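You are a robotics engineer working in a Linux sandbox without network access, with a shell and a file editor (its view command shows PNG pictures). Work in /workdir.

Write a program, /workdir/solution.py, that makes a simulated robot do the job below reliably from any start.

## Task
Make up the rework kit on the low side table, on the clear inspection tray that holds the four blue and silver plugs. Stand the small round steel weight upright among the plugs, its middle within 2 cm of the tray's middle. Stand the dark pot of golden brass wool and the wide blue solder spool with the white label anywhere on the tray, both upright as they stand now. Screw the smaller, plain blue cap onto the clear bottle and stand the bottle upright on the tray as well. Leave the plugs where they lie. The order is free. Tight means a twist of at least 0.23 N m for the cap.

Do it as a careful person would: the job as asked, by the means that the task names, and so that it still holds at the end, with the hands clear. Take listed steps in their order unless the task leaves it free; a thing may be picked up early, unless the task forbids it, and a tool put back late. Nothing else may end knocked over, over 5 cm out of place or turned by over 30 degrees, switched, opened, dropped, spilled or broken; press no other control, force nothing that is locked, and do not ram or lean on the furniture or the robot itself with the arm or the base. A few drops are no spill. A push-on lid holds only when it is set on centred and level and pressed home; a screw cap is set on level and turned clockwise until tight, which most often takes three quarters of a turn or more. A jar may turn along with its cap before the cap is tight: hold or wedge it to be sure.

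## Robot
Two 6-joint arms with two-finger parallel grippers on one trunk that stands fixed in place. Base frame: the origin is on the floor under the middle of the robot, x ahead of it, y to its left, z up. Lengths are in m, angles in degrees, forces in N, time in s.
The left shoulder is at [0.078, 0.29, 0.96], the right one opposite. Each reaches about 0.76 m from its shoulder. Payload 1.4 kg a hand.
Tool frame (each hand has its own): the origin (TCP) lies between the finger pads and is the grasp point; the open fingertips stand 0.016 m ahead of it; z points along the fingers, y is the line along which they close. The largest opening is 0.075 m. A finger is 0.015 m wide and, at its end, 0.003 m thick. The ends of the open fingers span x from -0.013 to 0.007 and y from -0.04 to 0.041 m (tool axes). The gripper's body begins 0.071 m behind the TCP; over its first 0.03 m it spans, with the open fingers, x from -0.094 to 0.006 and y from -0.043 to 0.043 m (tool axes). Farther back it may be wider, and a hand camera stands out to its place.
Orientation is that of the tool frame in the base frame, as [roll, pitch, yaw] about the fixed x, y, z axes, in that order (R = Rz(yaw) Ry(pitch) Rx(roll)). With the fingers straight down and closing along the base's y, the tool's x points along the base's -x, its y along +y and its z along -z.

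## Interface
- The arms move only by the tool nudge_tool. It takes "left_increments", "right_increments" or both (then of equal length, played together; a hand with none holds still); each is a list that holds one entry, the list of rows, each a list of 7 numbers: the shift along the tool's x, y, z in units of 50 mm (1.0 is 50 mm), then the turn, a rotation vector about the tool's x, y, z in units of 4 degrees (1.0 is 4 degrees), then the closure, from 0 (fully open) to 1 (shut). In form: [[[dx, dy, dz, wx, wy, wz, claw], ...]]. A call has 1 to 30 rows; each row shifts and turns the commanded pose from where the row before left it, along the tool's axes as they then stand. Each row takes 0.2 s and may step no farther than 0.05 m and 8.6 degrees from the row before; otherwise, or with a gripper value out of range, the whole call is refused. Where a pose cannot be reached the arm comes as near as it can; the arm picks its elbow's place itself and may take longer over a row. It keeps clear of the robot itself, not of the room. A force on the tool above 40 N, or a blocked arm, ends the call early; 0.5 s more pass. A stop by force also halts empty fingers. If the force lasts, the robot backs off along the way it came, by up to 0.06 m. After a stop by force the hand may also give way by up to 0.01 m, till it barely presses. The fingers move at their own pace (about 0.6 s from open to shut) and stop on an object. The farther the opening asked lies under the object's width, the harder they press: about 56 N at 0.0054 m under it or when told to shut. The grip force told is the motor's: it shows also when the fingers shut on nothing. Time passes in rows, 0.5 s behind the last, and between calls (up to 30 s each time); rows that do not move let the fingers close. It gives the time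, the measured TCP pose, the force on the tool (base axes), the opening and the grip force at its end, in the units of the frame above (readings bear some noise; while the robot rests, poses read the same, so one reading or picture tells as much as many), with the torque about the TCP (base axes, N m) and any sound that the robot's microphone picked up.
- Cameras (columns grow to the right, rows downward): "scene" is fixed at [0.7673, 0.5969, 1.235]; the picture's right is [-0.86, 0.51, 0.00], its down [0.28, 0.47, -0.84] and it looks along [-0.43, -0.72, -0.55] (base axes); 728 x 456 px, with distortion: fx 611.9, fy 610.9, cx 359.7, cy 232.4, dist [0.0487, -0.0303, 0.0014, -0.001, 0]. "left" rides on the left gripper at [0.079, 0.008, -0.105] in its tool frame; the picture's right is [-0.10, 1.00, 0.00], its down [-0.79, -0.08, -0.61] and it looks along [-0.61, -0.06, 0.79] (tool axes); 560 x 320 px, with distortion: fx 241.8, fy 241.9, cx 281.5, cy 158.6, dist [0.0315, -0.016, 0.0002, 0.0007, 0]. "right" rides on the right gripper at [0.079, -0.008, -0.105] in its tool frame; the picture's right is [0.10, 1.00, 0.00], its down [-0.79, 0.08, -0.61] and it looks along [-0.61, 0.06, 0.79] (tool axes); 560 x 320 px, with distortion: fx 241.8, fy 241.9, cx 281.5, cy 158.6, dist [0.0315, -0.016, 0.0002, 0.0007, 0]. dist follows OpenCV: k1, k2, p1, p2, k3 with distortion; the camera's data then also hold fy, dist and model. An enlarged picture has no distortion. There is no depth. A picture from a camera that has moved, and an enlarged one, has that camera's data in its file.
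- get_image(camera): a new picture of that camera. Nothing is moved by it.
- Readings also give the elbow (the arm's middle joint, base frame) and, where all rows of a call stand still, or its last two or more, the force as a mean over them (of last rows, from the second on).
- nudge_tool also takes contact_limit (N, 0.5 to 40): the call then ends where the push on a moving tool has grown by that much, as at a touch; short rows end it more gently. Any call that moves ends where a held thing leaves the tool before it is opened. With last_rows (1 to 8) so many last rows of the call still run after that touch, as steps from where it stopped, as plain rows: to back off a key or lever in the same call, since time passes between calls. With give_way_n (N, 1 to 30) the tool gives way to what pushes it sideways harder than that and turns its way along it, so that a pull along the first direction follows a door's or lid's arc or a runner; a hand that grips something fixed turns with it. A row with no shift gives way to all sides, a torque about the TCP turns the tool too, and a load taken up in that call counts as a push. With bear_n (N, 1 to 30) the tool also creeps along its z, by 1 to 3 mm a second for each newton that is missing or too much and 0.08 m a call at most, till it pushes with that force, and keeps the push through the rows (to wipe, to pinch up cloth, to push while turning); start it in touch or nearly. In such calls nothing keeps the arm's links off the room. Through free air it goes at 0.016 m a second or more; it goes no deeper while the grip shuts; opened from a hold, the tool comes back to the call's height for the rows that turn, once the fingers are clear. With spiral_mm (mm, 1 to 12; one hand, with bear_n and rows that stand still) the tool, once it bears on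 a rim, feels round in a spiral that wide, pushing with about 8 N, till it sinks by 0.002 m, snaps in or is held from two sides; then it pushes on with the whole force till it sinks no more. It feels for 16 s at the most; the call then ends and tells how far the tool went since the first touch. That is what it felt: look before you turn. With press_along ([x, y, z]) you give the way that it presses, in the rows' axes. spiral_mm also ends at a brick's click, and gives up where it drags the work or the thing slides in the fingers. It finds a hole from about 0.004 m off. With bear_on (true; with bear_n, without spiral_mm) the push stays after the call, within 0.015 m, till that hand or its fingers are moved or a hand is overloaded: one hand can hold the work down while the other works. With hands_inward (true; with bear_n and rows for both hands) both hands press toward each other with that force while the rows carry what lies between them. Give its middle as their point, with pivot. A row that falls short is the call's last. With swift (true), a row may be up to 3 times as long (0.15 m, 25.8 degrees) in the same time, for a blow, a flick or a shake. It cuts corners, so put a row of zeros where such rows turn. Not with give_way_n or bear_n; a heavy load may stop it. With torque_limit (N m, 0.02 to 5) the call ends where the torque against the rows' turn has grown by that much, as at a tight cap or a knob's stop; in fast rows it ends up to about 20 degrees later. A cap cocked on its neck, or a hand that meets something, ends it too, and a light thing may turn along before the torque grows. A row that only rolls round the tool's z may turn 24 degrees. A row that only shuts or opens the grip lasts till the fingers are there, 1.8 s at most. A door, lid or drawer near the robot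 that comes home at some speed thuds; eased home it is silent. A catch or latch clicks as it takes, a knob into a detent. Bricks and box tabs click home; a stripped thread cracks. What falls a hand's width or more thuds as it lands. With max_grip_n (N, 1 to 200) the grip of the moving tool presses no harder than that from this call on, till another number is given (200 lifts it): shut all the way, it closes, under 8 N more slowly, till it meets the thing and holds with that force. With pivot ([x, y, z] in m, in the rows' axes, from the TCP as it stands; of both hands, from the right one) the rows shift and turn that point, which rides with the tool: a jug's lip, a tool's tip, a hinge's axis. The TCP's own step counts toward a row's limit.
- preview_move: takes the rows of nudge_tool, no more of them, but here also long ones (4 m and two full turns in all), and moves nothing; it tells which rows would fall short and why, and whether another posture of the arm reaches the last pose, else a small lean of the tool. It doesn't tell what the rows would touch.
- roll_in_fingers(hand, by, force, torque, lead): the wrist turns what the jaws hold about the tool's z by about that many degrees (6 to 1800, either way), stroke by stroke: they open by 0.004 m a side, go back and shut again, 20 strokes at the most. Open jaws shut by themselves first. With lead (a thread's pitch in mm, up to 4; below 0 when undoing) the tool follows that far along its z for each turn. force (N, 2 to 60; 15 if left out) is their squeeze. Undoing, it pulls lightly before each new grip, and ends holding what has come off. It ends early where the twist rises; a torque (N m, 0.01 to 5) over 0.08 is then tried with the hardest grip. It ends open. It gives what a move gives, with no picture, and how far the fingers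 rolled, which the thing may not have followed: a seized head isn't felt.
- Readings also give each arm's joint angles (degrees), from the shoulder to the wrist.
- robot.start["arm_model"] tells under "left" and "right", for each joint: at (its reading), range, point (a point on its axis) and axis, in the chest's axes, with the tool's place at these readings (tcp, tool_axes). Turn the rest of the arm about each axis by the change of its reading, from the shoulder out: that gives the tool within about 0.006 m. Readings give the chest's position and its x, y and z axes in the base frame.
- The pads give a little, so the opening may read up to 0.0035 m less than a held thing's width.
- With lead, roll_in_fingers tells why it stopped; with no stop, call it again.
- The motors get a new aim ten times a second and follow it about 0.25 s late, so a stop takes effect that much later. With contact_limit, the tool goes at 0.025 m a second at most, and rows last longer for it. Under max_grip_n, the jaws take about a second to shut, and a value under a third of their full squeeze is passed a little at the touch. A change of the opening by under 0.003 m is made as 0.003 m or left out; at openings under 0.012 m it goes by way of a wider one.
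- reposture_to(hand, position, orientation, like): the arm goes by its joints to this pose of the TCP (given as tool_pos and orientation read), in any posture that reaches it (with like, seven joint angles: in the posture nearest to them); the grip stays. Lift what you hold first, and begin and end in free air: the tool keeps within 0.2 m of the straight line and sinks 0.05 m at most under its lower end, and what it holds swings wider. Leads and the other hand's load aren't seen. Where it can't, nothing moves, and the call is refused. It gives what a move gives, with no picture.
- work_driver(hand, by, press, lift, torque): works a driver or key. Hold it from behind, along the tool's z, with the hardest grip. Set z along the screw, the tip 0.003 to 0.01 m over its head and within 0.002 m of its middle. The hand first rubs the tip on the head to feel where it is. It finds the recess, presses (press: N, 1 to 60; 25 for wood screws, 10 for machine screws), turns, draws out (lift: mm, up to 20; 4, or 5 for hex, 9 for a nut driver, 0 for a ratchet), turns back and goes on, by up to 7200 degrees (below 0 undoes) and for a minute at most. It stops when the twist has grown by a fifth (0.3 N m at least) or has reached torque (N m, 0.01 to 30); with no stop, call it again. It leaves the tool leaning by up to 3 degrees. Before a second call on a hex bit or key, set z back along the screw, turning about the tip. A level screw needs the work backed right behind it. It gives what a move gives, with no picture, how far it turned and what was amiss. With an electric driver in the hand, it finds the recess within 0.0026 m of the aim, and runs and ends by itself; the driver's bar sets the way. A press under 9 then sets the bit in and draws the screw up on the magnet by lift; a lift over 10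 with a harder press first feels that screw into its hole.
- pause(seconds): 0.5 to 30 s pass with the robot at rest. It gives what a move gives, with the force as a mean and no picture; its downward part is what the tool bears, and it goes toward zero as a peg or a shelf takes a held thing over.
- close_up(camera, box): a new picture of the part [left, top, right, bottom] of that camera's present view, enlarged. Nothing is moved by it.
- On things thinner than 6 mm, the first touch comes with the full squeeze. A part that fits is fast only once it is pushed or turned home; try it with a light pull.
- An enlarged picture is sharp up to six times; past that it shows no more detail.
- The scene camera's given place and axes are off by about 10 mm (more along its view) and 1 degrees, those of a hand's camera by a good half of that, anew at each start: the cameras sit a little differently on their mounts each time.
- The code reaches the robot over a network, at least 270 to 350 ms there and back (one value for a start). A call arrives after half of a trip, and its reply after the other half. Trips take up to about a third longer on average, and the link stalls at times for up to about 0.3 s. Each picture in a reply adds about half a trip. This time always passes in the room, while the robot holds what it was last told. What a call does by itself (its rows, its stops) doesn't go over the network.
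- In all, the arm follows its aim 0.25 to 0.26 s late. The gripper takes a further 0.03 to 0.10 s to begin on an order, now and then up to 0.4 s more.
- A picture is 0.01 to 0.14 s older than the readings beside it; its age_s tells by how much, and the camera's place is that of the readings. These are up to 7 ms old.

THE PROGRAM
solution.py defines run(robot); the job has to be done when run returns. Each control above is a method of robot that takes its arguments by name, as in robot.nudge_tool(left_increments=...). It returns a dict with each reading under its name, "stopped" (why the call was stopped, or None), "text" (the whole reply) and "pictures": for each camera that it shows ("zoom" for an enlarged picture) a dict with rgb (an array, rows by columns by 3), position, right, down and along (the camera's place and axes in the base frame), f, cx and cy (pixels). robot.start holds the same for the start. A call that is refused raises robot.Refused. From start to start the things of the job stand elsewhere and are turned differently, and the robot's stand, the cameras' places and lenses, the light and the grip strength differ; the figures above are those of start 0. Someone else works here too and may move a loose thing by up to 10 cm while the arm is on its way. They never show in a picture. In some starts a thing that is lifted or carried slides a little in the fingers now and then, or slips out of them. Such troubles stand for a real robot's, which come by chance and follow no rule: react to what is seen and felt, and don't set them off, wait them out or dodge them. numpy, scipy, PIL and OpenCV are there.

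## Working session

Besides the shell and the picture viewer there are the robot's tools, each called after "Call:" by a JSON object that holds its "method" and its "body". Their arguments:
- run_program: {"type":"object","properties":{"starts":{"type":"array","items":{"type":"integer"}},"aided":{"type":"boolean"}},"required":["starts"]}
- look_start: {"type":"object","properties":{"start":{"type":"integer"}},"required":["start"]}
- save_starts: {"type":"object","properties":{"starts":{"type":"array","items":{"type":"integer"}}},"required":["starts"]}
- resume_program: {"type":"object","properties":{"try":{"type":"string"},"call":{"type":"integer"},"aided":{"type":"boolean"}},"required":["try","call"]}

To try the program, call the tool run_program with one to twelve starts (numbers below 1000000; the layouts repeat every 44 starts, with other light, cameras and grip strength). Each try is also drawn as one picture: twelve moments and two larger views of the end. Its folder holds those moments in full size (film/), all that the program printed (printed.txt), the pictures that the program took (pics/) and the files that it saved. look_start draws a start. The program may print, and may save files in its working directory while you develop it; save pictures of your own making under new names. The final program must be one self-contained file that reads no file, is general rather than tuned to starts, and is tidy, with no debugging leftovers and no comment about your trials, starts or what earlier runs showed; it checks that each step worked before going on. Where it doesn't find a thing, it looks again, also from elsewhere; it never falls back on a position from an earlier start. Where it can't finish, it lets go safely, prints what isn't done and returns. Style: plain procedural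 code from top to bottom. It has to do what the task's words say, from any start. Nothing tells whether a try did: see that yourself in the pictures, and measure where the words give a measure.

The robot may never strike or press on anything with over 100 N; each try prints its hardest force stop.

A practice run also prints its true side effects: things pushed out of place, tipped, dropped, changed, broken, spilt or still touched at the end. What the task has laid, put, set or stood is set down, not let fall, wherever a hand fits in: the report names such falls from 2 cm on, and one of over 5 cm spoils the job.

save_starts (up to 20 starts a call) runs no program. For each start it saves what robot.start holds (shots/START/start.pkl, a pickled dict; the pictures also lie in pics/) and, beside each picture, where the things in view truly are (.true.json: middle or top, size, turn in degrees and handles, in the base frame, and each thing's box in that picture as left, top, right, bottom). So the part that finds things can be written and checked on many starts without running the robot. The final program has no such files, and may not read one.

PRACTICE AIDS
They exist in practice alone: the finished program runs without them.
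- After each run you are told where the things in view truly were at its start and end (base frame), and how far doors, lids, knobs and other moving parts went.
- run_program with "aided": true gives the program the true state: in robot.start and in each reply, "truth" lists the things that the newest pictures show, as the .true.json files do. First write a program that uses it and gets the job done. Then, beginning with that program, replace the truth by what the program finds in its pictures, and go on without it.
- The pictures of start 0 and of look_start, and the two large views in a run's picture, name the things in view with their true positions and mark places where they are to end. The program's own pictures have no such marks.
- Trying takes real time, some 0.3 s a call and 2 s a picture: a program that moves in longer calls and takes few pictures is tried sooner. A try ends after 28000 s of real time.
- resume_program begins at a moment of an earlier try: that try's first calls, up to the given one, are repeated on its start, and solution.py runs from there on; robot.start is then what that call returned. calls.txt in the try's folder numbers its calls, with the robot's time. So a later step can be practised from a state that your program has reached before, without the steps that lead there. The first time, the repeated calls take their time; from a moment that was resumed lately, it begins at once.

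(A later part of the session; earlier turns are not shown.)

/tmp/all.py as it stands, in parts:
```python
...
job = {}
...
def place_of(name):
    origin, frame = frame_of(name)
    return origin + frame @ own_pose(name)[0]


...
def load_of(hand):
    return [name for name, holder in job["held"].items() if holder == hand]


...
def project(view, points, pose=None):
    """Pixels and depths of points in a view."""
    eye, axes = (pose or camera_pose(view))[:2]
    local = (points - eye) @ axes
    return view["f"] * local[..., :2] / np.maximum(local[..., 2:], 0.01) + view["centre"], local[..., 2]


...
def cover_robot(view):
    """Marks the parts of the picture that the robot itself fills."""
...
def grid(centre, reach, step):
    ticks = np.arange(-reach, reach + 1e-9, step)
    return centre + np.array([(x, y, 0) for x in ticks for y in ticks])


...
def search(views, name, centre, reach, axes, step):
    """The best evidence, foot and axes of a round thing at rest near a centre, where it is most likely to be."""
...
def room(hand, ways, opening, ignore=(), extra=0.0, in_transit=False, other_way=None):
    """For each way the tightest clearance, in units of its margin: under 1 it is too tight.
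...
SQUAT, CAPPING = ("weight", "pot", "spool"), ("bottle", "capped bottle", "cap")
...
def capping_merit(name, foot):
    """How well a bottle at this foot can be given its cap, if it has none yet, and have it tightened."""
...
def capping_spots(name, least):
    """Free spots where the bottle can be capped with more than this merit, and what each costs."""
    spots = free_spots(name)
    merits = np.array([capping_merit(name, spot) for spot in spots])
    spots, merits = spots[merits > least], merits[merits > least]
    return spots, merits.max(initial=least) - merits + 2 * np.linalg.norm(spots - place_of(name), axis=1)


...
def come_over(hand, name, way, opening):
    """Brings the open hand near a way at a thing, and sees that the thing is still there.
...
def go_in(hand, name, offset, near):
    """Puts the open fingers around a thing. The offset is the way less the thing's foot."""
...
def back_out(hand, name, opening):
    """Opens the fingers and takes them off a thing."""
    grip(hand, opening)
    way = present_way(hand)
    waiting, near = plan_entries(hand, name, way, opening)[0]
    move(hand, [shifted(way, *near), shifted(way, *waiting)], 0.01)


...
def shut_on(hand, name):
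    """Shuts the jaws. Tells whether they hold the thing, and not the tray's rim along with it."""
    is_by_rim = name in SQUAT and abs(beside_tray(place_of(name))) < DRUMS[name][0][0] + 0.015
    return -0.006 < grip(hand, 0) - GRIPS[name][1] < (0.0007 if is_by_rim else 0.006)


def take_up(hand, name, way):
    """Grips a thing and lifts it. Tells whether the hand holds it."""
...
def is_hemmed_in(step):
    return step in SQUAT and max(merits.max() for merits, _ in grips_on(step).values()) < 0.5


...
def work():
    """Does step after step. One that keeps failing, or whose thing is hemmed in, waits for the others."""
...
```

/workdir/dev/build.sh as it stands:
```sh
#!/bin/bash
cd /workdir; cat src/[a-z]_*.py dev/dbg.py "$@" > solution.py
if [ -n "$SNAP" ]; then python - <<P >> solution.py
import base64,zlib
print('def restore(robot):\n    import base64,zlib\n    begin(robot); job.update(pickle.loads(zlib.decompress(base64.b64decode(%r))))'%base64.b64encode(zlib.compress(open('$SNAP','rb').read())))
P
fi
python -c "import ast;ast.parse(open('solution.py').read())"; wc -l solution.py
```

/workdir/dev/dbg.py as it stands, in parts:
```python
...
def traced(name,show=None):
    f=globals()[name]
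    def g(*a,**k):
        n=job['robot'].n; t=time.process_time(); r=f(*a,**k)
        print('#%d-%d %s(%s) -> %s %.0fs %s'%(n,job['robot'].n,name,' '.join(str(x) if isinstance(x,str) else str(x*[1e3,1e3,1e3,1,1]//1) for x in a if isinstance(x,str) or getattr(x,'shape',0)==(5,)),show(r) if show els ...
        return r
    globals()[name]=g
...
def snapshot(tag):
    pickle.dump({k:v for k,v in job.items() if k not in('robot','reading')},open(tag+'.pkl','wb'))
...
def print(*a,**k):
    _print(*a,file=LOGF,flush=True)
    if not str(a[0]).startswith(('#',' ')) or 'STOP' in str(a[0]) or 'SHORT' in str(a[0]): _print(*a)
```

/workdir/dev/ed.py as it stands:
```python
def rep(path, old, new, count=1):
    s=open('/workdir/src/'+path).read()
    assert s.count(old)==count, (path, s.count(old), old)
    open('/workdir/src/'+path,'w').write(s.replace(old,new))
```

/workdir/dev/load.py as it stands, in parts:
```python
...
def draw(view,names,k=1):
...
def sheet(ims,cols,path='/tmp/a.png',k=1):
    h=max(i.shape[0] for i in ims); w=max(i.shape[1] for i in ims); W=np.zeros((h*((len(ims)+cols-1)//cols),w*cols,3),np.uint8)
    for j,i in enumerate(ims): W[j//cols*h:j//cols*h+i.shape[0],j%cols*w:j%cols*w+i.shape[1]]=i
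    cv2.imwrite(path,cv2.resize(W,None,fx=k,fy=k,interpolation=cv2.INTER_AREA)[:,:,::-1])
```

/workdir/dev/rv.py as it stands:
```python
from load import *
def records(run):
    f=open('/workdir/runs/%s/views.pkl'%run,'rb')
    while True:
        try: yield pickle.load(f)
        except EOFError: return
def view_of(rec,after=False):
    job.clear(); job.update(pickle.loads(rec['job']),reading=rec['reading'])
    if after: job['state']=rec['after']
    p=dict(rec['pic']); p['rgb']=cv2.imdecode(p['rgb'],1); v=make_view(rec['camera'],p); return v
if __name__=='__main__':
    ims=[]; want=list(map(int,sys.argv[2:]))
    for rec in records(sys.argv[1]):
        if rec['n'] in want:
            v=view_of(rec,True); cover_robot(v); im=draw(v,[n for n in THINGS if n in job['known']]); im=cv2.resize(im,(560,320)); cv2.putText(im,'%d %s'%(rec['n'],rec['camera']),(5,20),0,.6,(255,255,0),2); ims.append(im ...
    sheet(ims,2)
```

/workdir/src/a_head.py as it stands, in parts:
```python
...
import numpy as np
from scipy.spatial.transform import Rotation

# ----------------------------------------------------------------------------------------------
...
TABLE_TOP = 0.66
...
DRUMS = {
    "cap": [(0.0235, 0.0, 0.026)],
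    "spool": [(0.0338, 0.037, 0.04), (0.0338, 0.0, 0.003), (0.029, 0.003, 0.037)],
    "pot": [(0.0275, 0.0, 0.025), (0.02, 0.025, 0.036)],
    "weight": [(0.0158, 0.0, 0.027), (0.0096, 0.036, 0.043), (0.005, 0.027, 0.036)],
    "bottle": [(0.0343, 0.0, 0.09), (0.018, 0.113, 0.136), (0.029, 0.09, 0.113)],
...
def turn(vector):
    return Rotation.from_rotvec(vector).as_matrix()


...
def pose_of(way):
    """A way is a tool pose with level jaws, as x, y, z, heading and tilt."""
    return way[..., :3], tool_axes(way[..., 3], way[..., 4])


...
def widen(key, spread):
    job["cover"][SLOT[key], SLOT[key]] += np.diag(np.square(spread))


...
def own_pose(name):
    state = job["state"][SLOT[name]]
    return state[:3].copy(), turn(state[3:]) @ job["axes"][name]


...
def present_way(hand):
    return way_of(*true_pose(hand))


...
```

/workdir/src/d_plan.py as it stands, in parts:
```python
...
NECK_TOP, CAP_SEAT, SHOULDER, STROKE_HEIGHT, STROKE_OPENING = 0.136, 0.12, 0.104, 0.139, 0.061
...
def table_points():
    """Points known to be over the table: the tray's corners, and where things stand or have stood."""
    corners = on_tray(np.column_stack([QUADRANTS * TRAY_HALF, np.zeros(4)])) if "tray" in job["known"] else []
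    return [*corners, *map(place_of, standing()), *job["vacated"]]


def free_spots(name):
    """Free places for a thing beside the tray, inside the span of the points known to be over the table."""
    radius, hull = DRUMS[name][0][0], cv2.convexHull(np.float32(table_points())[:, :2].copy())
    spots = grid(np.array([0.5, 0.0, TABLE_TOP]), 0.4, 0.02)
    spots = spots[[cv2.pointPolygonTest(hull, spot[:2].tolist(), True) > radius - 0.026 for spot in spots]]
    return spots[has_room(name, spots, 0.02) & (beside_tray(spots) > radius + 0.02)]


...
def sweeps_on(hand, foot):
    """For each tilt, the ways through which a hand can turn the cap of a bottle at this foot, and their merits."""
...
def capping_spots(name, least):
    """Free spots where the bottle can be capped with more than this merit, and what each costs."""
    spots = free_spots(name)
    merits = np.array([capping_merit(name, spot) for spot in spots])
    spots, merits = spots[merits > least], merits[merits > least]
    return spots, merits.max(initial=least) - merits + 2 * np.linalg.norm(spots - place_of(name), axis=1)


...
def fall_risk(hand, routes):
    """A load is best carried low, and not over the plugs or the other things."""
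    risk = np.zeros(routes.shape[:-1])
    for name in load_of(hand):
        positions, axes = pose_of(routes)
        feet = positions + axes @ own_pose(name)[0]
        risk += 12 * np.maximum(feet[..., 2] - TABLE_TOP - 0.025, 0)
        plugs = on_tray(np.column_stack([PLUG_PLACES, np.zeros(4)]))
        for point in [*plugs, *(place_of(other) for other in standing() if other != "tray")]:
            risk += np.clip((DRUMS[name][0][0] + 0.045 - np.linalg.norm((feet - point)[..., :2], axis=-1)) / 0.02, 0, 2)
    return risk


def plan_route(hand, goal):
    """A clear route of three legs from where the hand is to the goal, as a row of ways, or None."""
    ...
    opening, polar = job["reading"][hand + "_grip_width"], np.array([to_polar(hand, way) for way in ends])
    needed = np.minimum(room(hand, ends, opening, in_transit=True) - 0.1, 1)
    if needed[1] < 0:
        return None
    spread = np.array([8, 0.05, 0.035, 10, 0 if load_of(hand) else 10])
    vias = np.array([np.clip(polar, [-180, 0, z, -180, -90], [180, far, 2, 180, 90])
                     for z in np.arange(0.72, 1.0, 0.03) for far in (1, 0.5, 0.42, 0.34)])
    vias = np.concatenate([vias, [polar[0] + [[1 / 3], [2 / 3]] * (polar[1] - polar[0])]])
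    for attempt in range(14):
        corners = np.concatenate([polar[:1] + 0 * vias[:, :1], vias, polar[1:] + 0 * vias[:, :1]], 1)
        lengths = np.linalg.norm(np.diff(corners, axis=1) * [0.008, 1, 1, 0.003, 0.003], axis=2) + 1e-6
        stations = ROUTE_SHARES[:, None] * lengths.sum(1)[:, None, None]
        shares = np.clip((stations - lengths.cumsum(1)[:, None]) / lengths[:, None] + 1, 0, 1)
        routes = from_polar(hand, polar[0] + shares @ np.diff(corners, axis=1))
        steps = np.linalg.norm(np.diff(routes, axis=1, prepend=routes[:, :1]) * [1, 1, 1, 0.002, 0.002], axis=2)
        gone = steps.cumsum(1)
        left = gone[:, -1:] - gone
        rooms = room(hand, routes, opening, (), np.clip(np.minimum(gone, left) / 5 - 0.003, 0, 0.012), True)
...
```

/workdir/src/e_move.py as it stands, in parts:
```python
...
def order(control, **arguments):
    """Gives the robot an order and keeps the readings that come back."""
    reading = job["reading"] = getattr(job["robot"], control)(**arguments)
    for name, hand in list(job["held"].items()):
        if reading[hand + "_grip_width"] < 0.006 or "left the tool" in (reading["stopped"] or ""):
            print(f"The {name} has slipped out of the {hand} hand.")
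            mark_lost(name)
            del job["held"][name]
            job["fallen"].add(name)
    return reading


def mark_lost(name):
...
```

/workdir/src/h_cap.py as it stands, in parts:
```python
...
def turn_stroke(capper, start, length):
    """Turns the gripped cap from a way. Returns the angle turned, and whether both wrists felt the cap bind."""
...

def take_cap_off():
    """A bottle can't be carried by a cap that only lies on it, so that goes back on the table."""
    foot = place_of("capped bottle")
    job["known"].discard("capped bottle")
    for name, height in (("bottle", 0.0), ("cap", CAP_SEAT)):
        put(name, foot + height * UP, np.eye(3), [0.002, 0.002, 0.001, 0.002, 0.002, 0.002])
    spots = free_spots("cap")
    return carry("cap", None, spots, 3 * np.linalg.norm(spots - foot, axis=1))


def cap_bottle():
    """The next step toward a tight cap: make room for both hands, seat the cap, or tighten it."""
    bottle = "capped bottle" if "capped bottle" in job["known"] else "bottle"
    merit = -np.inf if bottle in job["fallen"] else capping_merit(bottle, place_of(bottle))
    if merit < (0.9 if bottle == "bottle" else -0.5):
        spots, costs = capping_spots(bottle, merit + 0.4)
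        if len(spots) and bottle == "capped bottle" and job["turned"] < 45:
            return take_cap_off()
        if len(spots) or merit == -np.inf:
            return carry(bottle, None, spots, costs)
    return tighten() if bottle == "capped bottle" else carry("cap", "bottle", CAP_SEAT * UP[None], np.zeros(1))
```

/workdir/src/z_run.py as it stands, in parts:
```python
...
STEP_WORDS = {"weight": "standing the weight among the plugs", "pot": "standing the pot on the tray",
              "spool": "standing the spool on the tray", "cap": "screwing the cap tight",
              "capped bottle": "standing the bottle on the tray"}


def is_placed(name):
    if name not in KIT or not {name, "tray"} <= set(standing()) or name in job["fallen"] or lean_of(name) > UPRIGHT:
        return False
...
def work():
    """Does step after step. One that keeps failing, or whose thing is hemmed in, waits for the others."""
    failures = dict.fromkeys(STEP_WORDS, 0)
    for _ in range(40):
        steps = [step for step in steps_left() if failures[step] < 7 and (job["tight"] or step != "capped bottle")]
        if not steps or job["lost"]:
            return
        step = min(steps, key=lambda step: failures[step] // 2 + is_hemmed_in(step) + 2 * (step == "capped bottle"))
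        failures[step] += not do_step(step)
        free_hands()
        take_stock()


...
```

View /tmp/a.png

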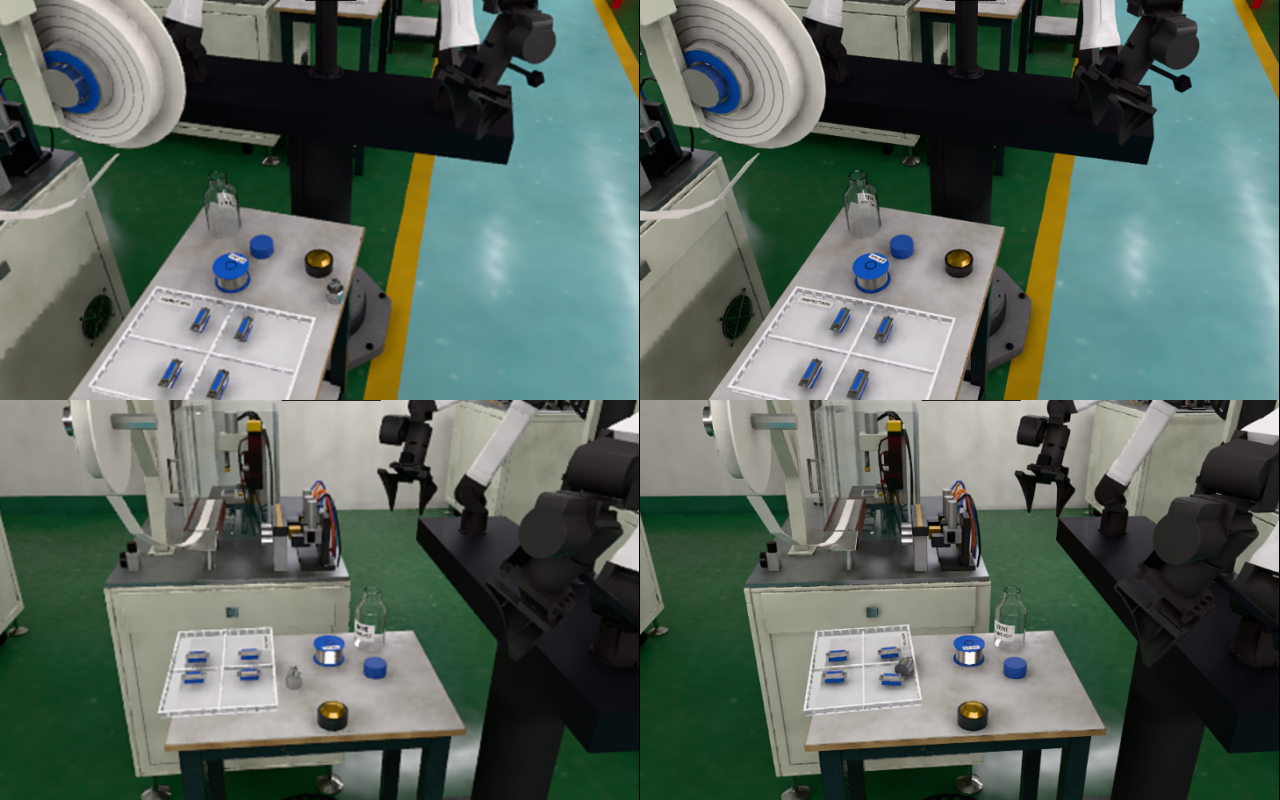

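```bash
cd /workdir/dev; export OMP_NUM_THREADS=1 OPENBLAS_NUM_THREADS=1; ls ../runs/053_start85/*.pkl | tr '\n' ' '; cat > z3.py <<'E'
from rv import *
for s in (238,308,452,489):
    job.clear(); job.update(pickle.load(open('../runs/053_start85/s%d.pkl'%s,'rb')))
    n='bottle' if 'bottle' in job['known'] else 'capped bottle'
    p=place_of(n); print(s,n,p*1e3,capping_merit(n,p),[ (k,is_hemmed_in(k)) for k in SQUAT])
    if s==238:
        sp,c=capping_spots(n,-3); print(np.column_stack([sp[:,:2]*1e3,c,[capping_merit(n,q) for q in sp]]))
        for dx in (-.006,0,.006): print([round(capping_merit(n,np.array([.48+dx,-.1+dy,.66])),2) for dy in (-.006,0,.006)])
E
python z3.py; sed -n 285,345p ../src/b_vision.py
```

```text
../runs/053_start85/end.pkl ../runs/053_start85/s111.pkl ../runs/053_start85/s131.pkl ../runs/053_start85/s166.pkl ../runs/053_start85/s203.pkl ../runs/053_start85/s238.pkl ../runs/053_start85/s25.pkl ../runs/053_start85/s274.pkl ../runs/053_start85/s28.pkl ../runs/053_start85/s308.pkl ../runs/053_start85/s343.pkl ../runs/053_start85/s381.pkl ../runs/053_start85/s416.pkl ../runs/053_start85/s452.pkl ../runs/053_start85/s489.pkl ../runs/053_start85/s50.pkl ../runs/053_start85/s533.pkl ../runs/053_start85/s564.pkl ../runs/053_start85/s599.pkl ../runs/053_start85/s636.pkl ../runs/053_start85/s659.pkl ../runs/053_start85/s681.pkl ../runs/053_start85/s684.pkl ../runs/053_start85/s687.pkl ../runs/053_start85/s69.pkl ../runs/053_start85/s705.pkl ../runs/053_start85/s724.pkl ../runs/053_start85/s727.pkl ../runs/053_start85/s730.pkl ../runs/053_start85/s763.pkl ../runs/053_start85/s766.pkl ../runs/053_start85/s95.pkl ../runs/053_start85/survey.pkl ../runs/053_start85/views.pkl 238 bottle [ 485.8  -103.78  659.8 ] -0.7657363435147759 [('weight', np.False_), ('pot',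 np.False_), ('spool', np.False_)]
[[ 480.   -140.      0.88   -0.84]
 [ 480.   -120.      0.73   -0.73]
 [ 480.   -100.      0.01   -0.03]]
[np.float64(0.01), np.float64(0.01), np.float64(0.01)]
[np.float64(-0.14), np.float64(-0.03), np.float64(-0.04)]
[np.float64(-0.93), np.float64(-0.63), np.float64(-0.31)]
308 bottle [ 485.63 -106.49  659.86] -0.8467939422935775 [('weight', np.False_), ('pot', np.False_), ('spool', np.False_)]
452 bottle [ 483.9  -103.34  659.75] -0.21320943412647586 [('weight', np.False_), ('pot', np.False_), ('spool', np.False_)]
489 capped bottle [ 491.19 -101.75  660.58] -inf [('weight', np.False_), ('pot', np.False_), ('spool', np.False_)]

def evidence(views, name, positions, axes, step):
    """By how much the views' scores pass what chance gives, each counting as far as it has the thing in sight."""
    total = np.zeros(len(positions))
    for view in views:
        if view["camera"] in job["aligned"]:
            scores, shares = match(view, name, positions, axes, step)
            total += scores - CHANCE[name] * np.minimum(shares / 0.6, 1)
    return total


def grid(centre, reach, step):
    ticks = np.arange(-reach, reach + 1e-9, step)
    return centre + np.array([(x, y, 0) for x in ticks for y in ticks])


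def half_height(name):
    return max(drum[2] for drum in DRUMS[name]) / 2


def resting(name, points, axes):
    """The feet of a thing, turned by these axes, where it rests with its middle over each point."""
    radius, _, height = DRUMS[name][0]
    feet = (points - half_height(name) * axes[:, 2]) * [1, 1, 0]
    levels = np.linspace(0, height, 2 + int(height / 0.015 * np.hypot(*axes[:2, 2])))
    rims = np.vstack([ring(radius, z, 48, GREY, 0)[:, :3] for z in levels]) @ axes.T
    feet[:, 2] = TABLE_TOP - rims[:, 2].min()
    if "tray" in job["known"]:
        rims = rims[rims[:, 2] < rims[:, 2].min() + PLUG_TOP]
        offsets = np.float32((feet[:, None] + rims - place_of("tray")) @ axes_of("tray"))
        for x, y, a, b, top, _ in TRAY_PARTS:
            over = (abs(offsets[..., 0] - x) < a) & (abs(offsets[..., 1] - y) < b)
            feet[:, 2] = np.maximum(feet[:, 2], np.where(over, TABLE_TOP + top - rims[:, 2], 0).max(1))
    return feet


def score_of(found):
    return found[0]


def perch_cost(name, feet, axes):
    """A thing is less likely to be perched on the tray's rim or on a plug. On its side it would roll off a rib, too."""
    heights = feet[:, 2] - TABLE_TOP - DRUMS[name][0][0] * np.hypot(*axes[:2, 2])
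    return np.maximum(100 * (heights - TRAY_FLOOR) if axes[2, 2] < 0.1 else 20 * (heights - TRAY_CROSS), 0)


def search(views, name, centre, reach, axes, step):
    """The best evidence, foot and axes of a round thing at rest near a centre, where it is most likely to be."""
    best, tiles = (-np.inf, centre, axes), int(np.ceil(reach / 0.03))
    for middle in grid(centre, reach * (1 - 1 / tiles), 2 * reach / tiles):
        feet = resting(name, grid(middle, reach / tiles, step), axes)
        feet = feet[has_room(name, feet + half_height(name) * axes[:, 2], -0.008)]
        if len(feet):
            scores = evidence(views, name, feet, axes, step) - perch_cost(name, feet, axes)
            scores += 0.25 * (np.linalg.norm((feet - centre)[:, :2], axis=1) < 0.007)
            best = max(best, (scores.max(), feet[scores.argmax()], axes), key=score_of)
    return best


def has_room(name, feet, gap):
    """Which feet leave this gap between a thing and the other round things."""
```

```bash
cd /workdir/dev; export OMP_NUM_THREADS=1 OPENBLAS_NUM_THREADS=1; python - <<'E'
from rv import *
ims=[]
for rec in records('053_start81'):
    if rec['n'] in (35,40,42,47,60,66):
        v=view_of(rec,True); cover_robot(v); 
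        c=project(v,np.array([[.585,.006,.68]]))[0][0].astype(int)
        im=draw(v,['tray']); x,y=np.clip(c-[70,50],0,[im.shape[1]-140,im.shape[0]-100])
        im=cv2.resize(im[y:y+100,x:x+140],None,fx=3,fy=3,interpolation=cv2.INTER_CUBIC); cv2.putText(im,'%d %s'%(rec['n'],rec['camera']),(5,20),0,.6,(255,255,0),2); ims.append(im); t=rec['truth']
print(t['weight'],t['tray'])
sheet(ims,3)
E
```

```text
{'name': 'test weight', 'centre': [0.585, 0.003, 0.68], 'size': [0.032, 0.032, 0.044], 'yaw': -23.0, 'tilt': 90, 'foot_top_z': [0.657, 0.702], 'n': 67} {'name': 'parts tray', 'centre': [0.673, -0.025, 0.668], 'size': [0.302, 0.212, 0.016], 'yaw': 94.0, 'tilt': 0, 'foot_top_z': [0.66, 0.676], 'n': 67}
```

View /tmp/a.png

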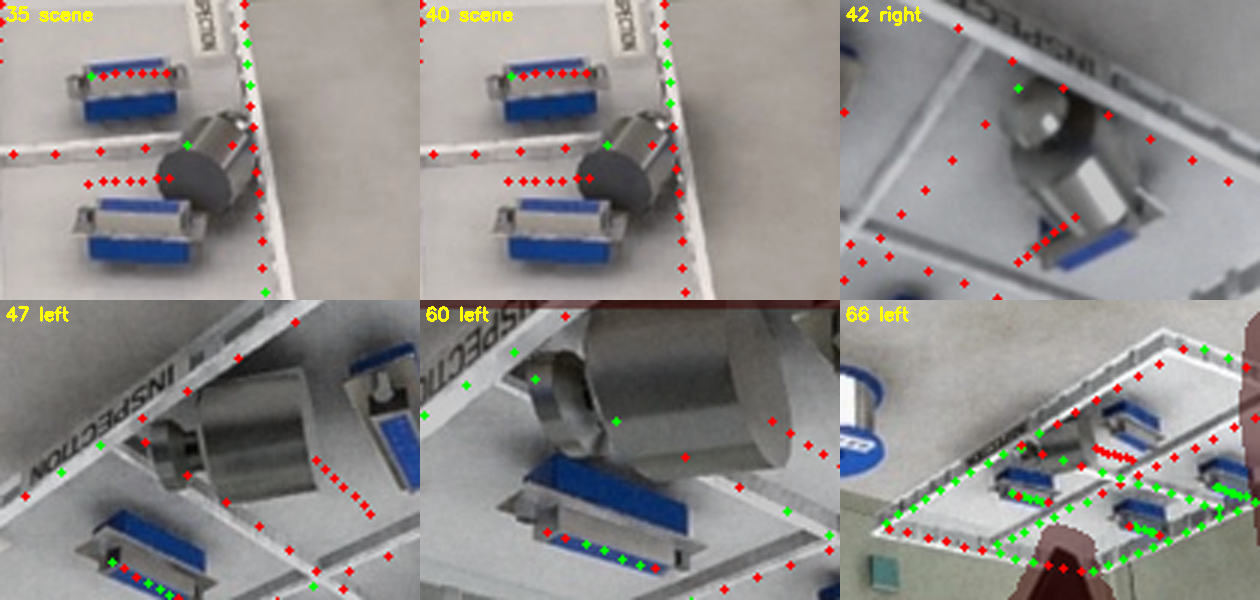

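```bash
cd /workdir/dev; export OMP_NUM_THREADS=1 OPENBLAS_NUM_THREADS=1; cp -r ../src ../bak/src_1200; python - <<'E'
from ed import rep
rep('a_head.py','''from scipy.spatial.transform import Rotation
''','''from scipy.spatial import ConvexHull
from scipy.spatial.transform import Rotation
''')
rep('d_plan.py','''def free_spots(name):
    """Free places for a thing beside the tray, inside the span of the points known to be over the table."""
    radius, hull = DRUMS[name][0][0], cv2.convexHull(np.float32(table_points())[:, :2].copy())
    spots = grid(np.array([0.5, 0.0, TABLE_TOP]), 0.4, 0.02)
    spots = spots[[cv2.pointPolygonTest(hull, spot[:2].tolist(), True) > radius - 0.026 for spot in spots]]
''','''def over_table(points):
    """How far points are inside the span of those known to be over the table."""
    edges = ConvexHull(np.array(table_points())[:, :2]).equations
    return -(points[..., :2] @ edges[:, :2].T + edges[:, 2]).max(-1)


def free_spots(name):
    """Free places for a thing on the table, beside the tray."""
    radius, spots = DRUMS[name][0][0], grid(np.array([0.5, 0.0, TABLE_TOP]), 0.4, 0.02)
    spots = spots[over_table(spots) > radius - 0.026]
''')
rep('d_plan.py','''    """A load is best carried low, and not over the plugs or the other things."""''','''    """A load is best carried low, well inside the table's edge, and not over the plugs or the other things."""''')
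rep('d_plan.py','''        risk += 12 * np.maximum(feet[..., 2] - TABLE_TOP - 0.025, 0)
''','''        risk += 12 * np.maximum(feet[..., 2] - TABLE_TOP - 0.025, 0) + np.clip(2 - over_table(feet) / 0.01, 0, 8)
''')
rep('d_plan.py','''    """Free spots where the bottle can be capped with more than this merit, and what each costs."""
    spots = free_spots(name)
''','''    """Other free spots where the bottle can be capped with more than this merit, and what each costs."""
    spots = free_spots(name)
    spots = spots[np.linalg.norm(spots - place_of(name), axis=1) > 0.015]
''')
rep('e_move.py','''            job["fallen"].add(name)
    return reading
''','''            job["fallen"].add(name)
            widen("tray", [0.004, 0.004, 0, 0, 0, 0.02])
    return reading
''')
s=open('../src/h_cap.py').read()
old=s[s.index('def take_cap_off():'):s.index('def cap_bottle():')]
rep('h_cap.py',old,'''def start_thread():
    """A bottle can't be carried by a cap that only lies on it, so one hand first gives the cap a short turn."""
    name, foot = "capped bottle", place_of("capped bottle")
    strokes = [(merits[first:first + 7].min() - sweep[0, 4] / 40, hand, sweep[first])
               for hand in HANDS for sweep, merits in sweeps_on(hand, foot)
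               for first in range(len(sweep) - 6) if sweep[first, 3] - sweep[first + 6, 3] < 61]
    _, hand, way = max(strokes, key=score_of, default=(None, None, None))
    near = come_over(hand, name, way, STROKE_OPENING) if hand else None
    if near is None:
        return False
    has_grip = go_in(hand, name, way - np.r_[foot, 0, 0], near) and shut_on(hand, name)
    if has_grip:
        job["turned"] += turn_stroke(hand, present_way(hand), 60)[0]
    back_out(hand, name, STROKE_OPENING)
    return has_grip


''')
rep('h_cap.py','return take_cap_off()','return start_thread()')
rep('z_run.py','''    """Does step after step. One that keeps failing, or whose thing is hemmed in, waits for the others."""
    failures = dict.fromkeys(STEP_WORDS, 0)
''','''    """Does step after step. One that takes many tries, or whose thing is hemmed in, waits for the others."""
    tries, failures = dict.fromkeys(STEP_WORDS, 0), dict.fromkeys(STEP_WORDS, 0)
''')
rep('z_run.py','''        step = min(steps, key=lambda step: failures[step] // 2 + is_hemmed_in(step) + 2 * (step == "capped bottle"))
''','''        step = min(steps, key=lambda step: tries[step] // 2 + 2 * is_hemmed_in(step) + LATENESS.get(step, 0))
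        tries[step] += 1
''')
rep('z_run.py','''              "capped bottle": "standing the bottle on the tray"}
''','''              "capped bottle": "standing the bottle on the tray"}

# The capping needs a clear table, and the tall bottle would be in the way on the tray.
LATENESS = {"cap": 1.5, "capped bottle": 3}
''')
E
grep -n "fall_risk\|free_spots\|CAP_SEAT" ../src/*.py | cut -c1-150
cat > z4.py <<'E'
from rv import *
import load
# routes for first carry, with and without the edge term
for run in sys.argv[1:]:
    done=set()
    for r in records(run):
        j=pickle.loads(r['job'])
        if not j['held'] or r['camera']!='scene': continue
        name,hand=list(j['held'].items())[0]
        if name in done: continue
        done.add(name)
        job.clear(); job.update(j); job['reading']=r['reading']
        goal=present_way(hand)
        # start: at the vacated place
        import re
        m=[l for l in open('../runs/%s/log.txt'%run) if ' take_up(%s %s ['%(hand,name) in l and 'True' in l][0]
        w=np.array(re.search(r'\[(.*?)\]',m).group(1).split(),float)*[1e-3,1e-3,1e-3,1,1]; w[2]+=.04
        pw=load.present_way; load.present_way=lambda h:w if h==hand else pw(h)
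        out=[]
        for k in (0,1):
            ot=load.over_table
            if not k: load.over_table=lambda p:np.ones(p.shape[:-1])
            job['random']=np.random.default_rng(0); t=time.process_time(); route=plan_route(hand,goal); load.over_table=ot
            if route is None: out.append('None'); continue
            P,A=pose_of(route); feet=P+A@own_pose(name)[0]; ins=over_table(feet)
            out.append('in %4.0f (start %3.0f) zmean %3.0f zmax %3.0f len %3.0f'%(ins.min()*1e3,ins[0]*1e3,(feet[:,2].mean()-.66)*1e3,(feet[:,2].max()-.66)*1e3,np.linalg.norm(np.diff(feet,axis=0),axis=1).sum()*1e3))
        load.present_way=pw
        print(run,'%-13s'%name,' | '.join(out),flush=True)
E
(python z4.py 051_start64 051_start65 051_start66 051_start68 051_start69 > /tmp/z1a.txt & python z4.py 051_start70 051_start71 051_start73 051_start74 051_start75 > /tmp/z1b.txt; wait); cat /tmp/z1a.txt /tmp/z1b.txt
```

```text
../src/d_plan.py:10:NECK_TOP, CAP_SEAT, SHOULDER, STROKE_HEIGHT, STROKE_OPENING = 0.136, 0.12, 0.104, 0.139, 0.061
../src/d_plan.py:108:    spots = free_spots(name)
../src/d_plan.py:127:    axis, spots, tilts = axes_of(name)[:, 2], free_spots(name)[::2], np.array([-12, 0, 15, 30, 42, 52.0])
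../src/d_plan.py:194:def free_spots(name):
../src/d_plan.py:303:        seats = [best_ways(hand, "cap", (foot + CAP_SEAT * UP)[None], CAPPING)[0] for hand in HANDS]
../src/d_plan.py:313:    spots = free_spots(name)
../src/d_plan.py:335:def fall_risk(hand, routes):
../src/d_plan.py:370:        costs = (steps * (1 + fall_risk(hand, routes))).sum(1) + steps.max(1)
../src/f_look.py:189:        for height in np.linspace(CAP_SEAT, NECK_TOP, 5):
../src/h_cap.py:72:    return np.linalg.norm(place_of("cap") - feet_on("bottle", CAP_SEAT * UP)) < 0.006 and lean_of("cap") < UPRIGHT
../src/h_cap.py:185:    return tighten() if bottle == "capped bottle" else carry("cap", "bottle", CAP_SEAT * UP[None], np.zeros(1))
../src/z_run.py:41:        spots = free_spots(name)
051_start64 weight        in   24 (start  24) zmean  40 zmax  48 len 279 | in   24 (start  24) zmean  40 zmax  51 len 217
051_start64 pot           in   -4 (start  -1) zmean  35 zmax  43 len 368 | in   -1 (start  -1) zmean  40 zmax  51 len 339
051_start64 spool         in   62 (start  89) zmean  30 zmax  44 len 220 | in   62 (start  89) zmean  32 zmax  46 len 182
051_start64 bottle        in   -1 (start  -1) zmean  42 zmax  44 len  44 | in   -1 (start  -1) zmean  42 zmax  44 len  44
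051_start64 cap           in   12 (start  12) zmean 133 zmax 179 len 207 | in   12 (start  12) zmean 125 zmax 179 len 237
051_start64 capped bottle in    5 (start  16) zmean  31 zmax  42 len 429 | in   16 (start  16) zmean  43 zmax  53 len 368
051_start65 weight        in   -6 (start  -1) zmean  42 zmax  47 len 338 | in   -1 (start  -1) zmean  50 zmax  62 len 337
051_start65 pot           in   51 (start  88) zmean  48 zmax  64 len 248 | in   51 (start  88) zmean  48 zmax  64 len 248
051_start65 spool         in   -0 (start  -0) zmean  43 zmax  47 len 288 | in   -0 (start  -0) zmean  43 zmax  47 len 288
051_start65 bottle        in    9 (start   9) zmean  39 zmax  40 len  47 | in    9 (start   9) zmean  39 zmax  40 len  47
051_start65 cap           in   -1 (start  -1) zmean 120 zmax 174 len 208 | in   -1 (start  -1) zmean 115 zmax 174 len 200
051_start65 capped bottle in    4 (start  24) zmean  68 zmax 115 len 482 | in   24 (start  24) zmean  55 zmax  73 len 396
051_start66 weight        in   -0 (start  -0) zmean  54 zmax  69 len 343 | in   -0 (start  -0) zmean  54 zmax  69 len 343
051_start66 pot           in   21 (start  32) zmean  40 zmax  44 len 225 | in   32 (start  32) zmean  39 zmax  44 len 223
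051_start66 spool         in   55 (start  89) zmean  41 zmax  44 len 137 | in   55 (start  89) zmean  41 zmax  44 len 137
051_start66 cap           in  -35 (start  -2) zmean 122 zmax 176 len 212 | in   -2 (start  -2) zmean 125 zmax 179 len 224
051_start66 capped bottle in   -0 (start  -0) zmean  39 zmax  42 len 301 | in   -0 (start  -0) zmean  39 zmax  42 len 284
051_start68 weight        in   -0 (start  -0) zmean  48 zmax  66 len 368 | in   -0 (start  -0) zmean  47 zmax  55 len 339
051_start68 pot           in   19 (start  86) zmean  37 zmax  41 len 246 | in   19 (start  86) zmean  37 zmax  41 len 246
051_start68 spool         in   44 (start 112) zmean  42 zmax  52 len 204 | in   44 (start 112) zmean  42 zmax  52 len 204
051_start68 bottle        in   -0 (start  -0) zmean  39 zmax  40 len  31 | in   -0 (start  -0) zmean  39 zmax  40 len  31
051_start68 cap           in   22 (start  22) zmean 119 zmax 177 len 198 | in   22 (start  22) zmean 119 zmax 177 len 198
051_start68 capped bottle in   13 (start  19) zmean  47 zmax  86 len 265 | in   19 (start  19) zmean  41 zmax  57 len 328
051_start69 weight        in  -48 (start  -2) zmean  43 zmax  47 len 399 | in   -2 (start  -2) zmean  67 zmax  92 len 375
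051_start69 pot           in   53 (start  64) zmean  92 zmax 139 len 370 | in   53 (start  64) zmean  92 zmax 139 len 370
051_start69 spool         in   37 (start  71) zmean  41 zmax  44 len 217 | in   37 (start  71) zmean  41 zmax  44 len 217
051_start69 cap           in  -37 (start  -1) zmean 123 zmax 178 len 232 | in   -1 (start  -1) zmean 122 zmax 178 len 262
051_start69 capped bottle in   -9 (start  -0) zmean  62 zmax 128 len 536 | in   -0 (start  -0) zmean  54 zmax  92 len 424
051_start70 weight        in   36 (start  36) zmean  45 zmax  50 len 219 | in   36 (start  36) zmean  45 zmax  50 len 219
051_start70 pot           in   -0 (start  -0) zmean  38 zmax  44 len 312 | in   -0 (start  -0) zmean  40 zmax  46 len 322
051_start70 spool         in   49 (start  90) zmean  40 zmax  44 len 199 | in   49 (start  90) zmean  40 zmax  44 len 199
051_start70 cap           in   -3 (start   1) zmean 124 zmax 180 len 210 | in    1 (start   1) zmean 126 zmax 191 len 226
051_start70 capped bottle in   -1 (start  -1) zmean  37 zmax  45 len 215 | in   -1 (start  -1) zmean  36 zmax  45 len 214
051_start71 weight        in   -0 (start  -0) zmean  46 zmax  54 len 305 | in   -0 (start  -0) zmean  44 zmax  54 len 302
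051_start71 pot           in   38 (start  49) zmean  40 zmax  52 len 191 | in   38 (start  49) zmean  40 zmax  52 len 191
051_start71 spool         in   52 (start  61) zmean  91 zmax 125 len 261 | in   52 (start  61) zmean  91 zmax 125 len 261
051_start71 cap           in  -25 (start  -1) zmean 117 zmax 176 len 235 | in   -1 (start  -1) zmean 111 zmax 176 len 262
051_start71 capped bottle in   -1 (start  -1) zmean  64 zmax 100 len 456 | in   -1 (start  -1) zmean  58 zmax 121 len 564
051_start73 weight        in    8 (start   8) zmean  46 zmax  54 len 236 | in    8 (start   8) zmean  56 zmax  83 len 250
051_start73 pot           in   -1 (start  -1) zmean  59 zmax  71 len 315 | in   -1 (start  -1) zmean  53 zmax  68 len 340
051_start73 spool         in   30 (start  61) zmean  42 zmax  47 len 210 | in   30 (start  61) zmean  42 zmax  47 len 210
051_start73 cap           in  -13 (start  -1) zmean 124 zmax 179 len 220 | in   -1 (start  -1) zmean 124 zmax 179 len 254
051_start73 capped bottle in   -2 (start  -2) zmean  67 zmax 103 len 422 | in   -2 (start  -2) zmean  65 zmax  99 len 443
051_start74 weight        in   -0 (start  -0) zmean  47 zmax  66 len 291 | in   -0 (start  -0) zmean  46 zmax  51 len 279
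051_start74 pot           in   -1 (start  -1) zmean  42 zmax  45 len 113 | in   -1 (start  -1) zmean  42 zmax  45 len 113
051_start74 spool         in   54 (start  82) zmean  37 zmax  46 len 146 | in   54 (start  82) zmean  37 zmax  46 len 146
051_start74 cap           in  -30 (start  -1) zmean 117 zmax 178 len 228 | in   -1 (start  -1) zmean 118 zmax 178 len 256
051_start74 capped bottle in  -90 (start  -1) zmean  66 zmax 123 len 676 | in   -1 (start  -1) zmean  62 zmax  89 len 410
051_start75 weight        in   -0 (start  -0) zmean  44 zmax  54 len 293 | in   -0 (start  -0) zmean  46 zmax  58 len 292
051_start75 pot           in    9 (start   9) zmean  32 zmax  44 len 254 | in    9 (start   9) zmean  32 zmax  44 len 254
051_start75 spool         in   71 (start  72) zmean  43 zmax  46 len 122 | in   71 (start  72) zmean  43 zmax  46 len 122
051_start75 cap           in   -2 (start  -2) zmean 123 zmax 177 len 223 | in   -2 (start  -2) zmean 118 zmax 179 len 229
051_start75 capped bottle in   -1 (start  -1) zmean  57 zmax 121 len 559 | in   -1 (start  -1) zmean  68 zmax 110 len 503
```

```bash
cd /workdir/dev; export OMP_NUM_THREADS=1 OPENBLAS_NUM_THREADS=1; python - <<'E'
s=open('z4.py').read()
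s=s.replace("import load\n","import load,inspect\nbase=load.src[load.src.index('def plan_route'):load.src.index('def table_middle')]\nfr=load.src[load.src.index('def fall_risk'):load.src.index('def plan_route')]\n")
s=s.replace("for k in (0,1):","for rounds,h in ((2,12),(7,12),(7,30)):")
s=s.replace("            if not k: load.over_table=lambda p:np.ones(p.shape[:-1])\n","            exec(base.replace('attempt > 2 *','attempt > %d *'%rounds)+fr.replace('12 *','%d *'%h),load.__dict__)\n")
s=s.replace("route=plan_route(hand,goal)","route=load.plan_route(hand,goal); t=time.process_time()-t")
s=s.replace("out.append('in %4.0f (start %3.0f) zmean %3.0f zmax %3.0f len %3.0f'%(ins.min()*1e3,ins[0]*1e3,","out.append('%.1fs room %.2f in %4.0f zmean %3.0f zmax %3.0f len %3.0f'%(t,room(hand,route,job['reading'][hand+'_grip_width'],in_transit=True).min(),(ins.min()-min(ins[0],0))*1e3,")
s=s.replace("if name in done: continue","if name in done or name in ('cap','bottle'): continue")
open('z5.py','w').write(s)
E
(python z5.py 051_start65 051_start66 051_start69  > /tmp/z1a.txt & python z5.py  051_start71 051_start73 051_start74 051_start75 > /tmp/z1b.txt; wait); cat /tmp/z1a.txt /tmp/z1b.txt | cut -c10-
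```

```text
65 weight        1.5s room 2.08 in    0 zmean  50 zmax  62 len 337 | 3.4s room 1.66 in    0 zmean  47 zmax  62 len 354 | 3.5s room 2.08 in    0 zmean  42 zmax  50 len 340
65 pot           1.5s room 1.26 in   51 zmean  48 zmax  64 len 248 | 3.5s room 1.26 in   51 zmean  48 zmax  66 len 224 | 3.5s room 1.26 in   51 zmean  44 zmax  52 len 248
65 spool         1.5s room 2.49 in    0 zmean  43 zmax  47 len 288 | 3.6s room 2.50 in    0 zmean  52 zmax  67 len 309 | 3.7s room 2.50 in    0 zmean  46 zmax  50 len 300
65 capped bottle 1.9s room 2.37 in   24 zmean  55 zmax  73 len 396 | 4.2s room 1.85 in   24 zmean  52 zmax  90 len 447 | 4.1s room 1.85 in   24 zmean  57 zmax  74 len 342
66 weight        1.5s room 2.50 in    0 zmean  54 zmax  69 len 343 | 3.5s room 2.50 in    0 zmean  50 zmax  61 len 347 | 3.5s room 2.50 in    0 zmean  42 zmax  45 len 363
66 pot           1.4s room 2.50 in   32 zmean  39 zmax  44 len 223 | 3.4s room 2.50 in   32 zmean  37 zmax  44 len 220 | 3.4s room 2.50 in   32 zmean  37 zmax  44 len 225
66 spool         1.5s room 2.50 in   55 zmean  41 zmax  44 len 137 | 3.5s room 2.50 in   50 zmean  48 zmax  54 len 157 | 3.5s room 2.50 in   55 zmean  45 zmax  52 len 149
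66 capped bottle 1.5s room 2.50 in    0 zmean  39 zmax  42 len 284 | 3.7s room 2.50 in    0 zmean  35 zmax  44 len 294 | 3.8s room 2.50 in    0 zmean  33 zmax  42 len 287
69 weight        1.4s room 2.50 in    0 zmean  67 zmax  92 len 375 | 3.3s room 2.50 in    0 zmean  57 zmax  68 len 357 | 3.4s room 2.50 in    0 zmean  49 zmax  52 len 384
69 pot           1.4s room 2.50 in   53 zmean  92 zmax 139 len 370 | 3.4s room 2.50 in   53 zmean  86 zmax 125 len 350 | 3.4s room 2.50 in   53 zmean  75 zmax 110 len 292
69 spool         1.6s room 2.50 in   37 zmean  41 zmax  44 len 217 | 3.8s room 2.50 in   36 zmean  38 zmax  44 len 216 | 3.8s room 2.50 in   38 zmean  36 zmax  44 len 220
69 capped bottle 1.5s room 1.65 in    0 zmean  54 zmax  92 len 424 | 3.7s room 2.18 in    0 zmean  53 zmax 102 len 460 | 3.6s room 2.23 in    0 zmean  57 zmax  71 len 465
71 weight        1.4s room 1.79 in    0 zmean  44 zmax  54 len 302 | 3.2s room 1.81 in    0 zmean  43 zmax  49 len 292 | 3.2s room 2.10 in    0 zmean  42 zmax  58 len 304
71 pot           1.4s room 2.50 in   38 zmean  40 zmax  52 len 191 | 3.3s room 2.50 in   38 zmean  36 zmax  44 len 190 | 3.4s room 2.50 in   38 zmean  35 zmax  43 len 190
71 spool         1.4s room 2.26 in   52 zmean  91 zmax 125 len 261 | 3.3s room 1.86 in   52 zmean  82 zmax 109 len 258 | 3.4s room 2.45 in   52 zmean  75 zmax 129 len 290
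71 capped bottle 1.5s room 2.50 in    0 zmean  58 zmax 121 len 564 | 3.6s room 2.18 in    0 zmean  47 zmax  93 len 534 | 3.6s room 2.50 in    0 zmean  49 zmax  79 len 371
73 weight        1.3s room 2.43 in    8 zmean  56 zmax  83 len 250 | 3.2s room 2.50 in    8 zmean  43 zmax  51 len 259 | 3.2s room 2.37 in    8 zmean  42 zmax  51 len 257
73 pot           1.4s room 2.50 in    0 zmean  53 zmax  68 len 340 | 3.2s room 2.50 in    0 zmean  57 zmax  70 len 307 | 3.2s room 2.50 in    0 zmean  54 zmax  71 len 296
73 spool         1.7s room 2.10 in   30 zmean  42 zmax  47 len 210 | 3.9s room 2.10 in   34 zmean  39 zmax  44 len 205 | 3.9s room 2.10 in   50 zmean  36 zmax  44 len 195
73 capped bottle 1.8s room 1.49 in    0 zmean  65 zmax  99 len 443 | 4.2s room 1.46 in    0 zmean  57 zmax  85 len 411 | 4.4s room 2.07 in    0 zmean  53 zmax  85 len 344
74 weight        1.4s room 2.50 in    0 zmean  46 zmax  51 len 279 | 3.3s room 2.50 in    0 zmean  48 zmax  56 len 339 | 3.4s room 2.50 in    0 zmean  37 zmax  51 len 288
74 pot           1.5s room 2.50 in    0 zmean  42 zmax  45 len 113 | 3.4s room 2.50 in    0 zmean  40 zmax  45 len 114 | 3.5s room 2.50 in    0 zmean  35 zmax  45 len 122
74 spool         2.5s room 0.88 in   54 zmean  37 zmax  46 len 146 | 3.8s room 0.92 in   54 zmean  35 zmax  44 len 151 | 3.8s room 0.96 in   54 zmean  42 zmax  61 len 168
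74 capped bottle 2.2s room 1.43 in    0 zmean  62 zmax  89 len 410 | 5.1s room 1.43 in    0 zmean  51 zmax  82 len 444 | 4.9s room 1.43 in    0 zmean  46 zmax  70 len 388
75 weight        1.5s room 2.50 in    0 zmean  46 zmax  58 len 292 | 3.5s room 2.50 in    0 zmean  44 zmax  47 len 296 | 3.5s room 2.50 in    0 zmean  40 zmax  46 len 298
75 pot           1.5s room 2.50 in    9 zmean  32 zmax  44 len 254 | 3.5s room 2.50 in    9 zmean  35 zmax  44 len 242 | 3.5s room 2.50 in    9 zmean  32 zmax  44 len 254
75 spool         1.4s room 2.50 in   71 zmean  43 zmax  46 len 122 | 3.4s room 2.50 in   71 zmean  41 zmax  46 len 126 | 3.5s room 2.50 in   71 zmean  41 zmax  46 len 126
75 capped bottle 1.5s room 2.04 in    0 zmean  68 zmax 110 len 503 | 3.5s room 2.46 in    0 zmean  50 zmax 108 len 532 | 3.6s room 2.44 in    0 zmean  49 zmax 106 len 505
```

```bash
cd /workdir/dev; python - <<'E'
from ed import rep
rep('d_plan.py','''    for attempt in range(14):
        corners''','''    for attempt in range(-5 * len(load_of(hand)), 14):
        corners''')
rep('d_plan.py','risk += 12 * np.maximum(','risk += 30 * np.maximum(')
E
cd ..; grep -n '.\{121,\}' src/*.py; cat > dev/y3.py <<'E'
_sl=steps_left
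def steps_left():
    return [s for s in _sl() if s=='cap']
traced('start_thread')
def run(robot):
    restore(robot)
    try:
        work(); print('left:',steps_left())
    finally: snapshot('end')
E
SNAP=runs/053_start85/s489.pkl dev/build.sh dev/y3.py
```

```text
2387 solution.py
```

Call:
{"method": "resume_program", "body": {"try": "053_start85", "call": 489, "aided": true}}

```text
start 85: the program ran to its end; ended at 1331 s after 202 calls; force stops 0; side effects: solder spool was dropped, not set down; solder spool was let fall 5 cm into its place; picture: runs/054_start85/film.png
truly, at the start (base frame, m): test weight middle [0.51, 0.056, 0.682], turned 57.0 degrees; parts tray middle [0.658, -0.08, 0.668], turned 90.0 degrees; brass wool pot middle [0.395, 0.015, 0.678], turned -7.0 degrees; solder spool middle [0.5, -0.052, 0.68], turned -8.0 degrees; brine bottle middle [0.433, -0.222, 0.728], turned -124.0 degrees; cap middle [0.398, -0.08, 0.673], turned 90.0 degrees; data plug middle [0.603, -0.12, 0.674], turned -180.0 degrees; data plug middle [0.603, -0.04, 0.674], turned -180.0 degrees; inspection machine take-up spool middle [0.599, 0.03, 1.175], turned to 0.0 degrees (shut 0.0, open 360.0); data plug middle [0.713, -0.12, 0.674], turned -180.0 degrees
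truly, at the end (base frame, m): test weight middle [0.51, 0.056, 0.682], turned 57.0 degrees; parts tray middle [0.659, -0.08, 0.668], turned 90.0 degrees; brass wool pot middle [0.397, 0.015, 0.678], turned -6.0 degrees; solder spool middle [0.529, 0.003, 0.689], turned 12.0 degrees; brine bottle middle [0.422, -0.086, 0.728], turned 141.0 degrees; cap middle [0.422, -0.086, 0.789], turned -65.0 degrees
truly, parts that move: inspection machine take-up spool turns from 0 (shut) to 360 (open) degrees: 0 at the start, 0 to 0 on the way, 0 at the end
The cap binds at over 0.5 N m after 500 degrees.
left: []
```

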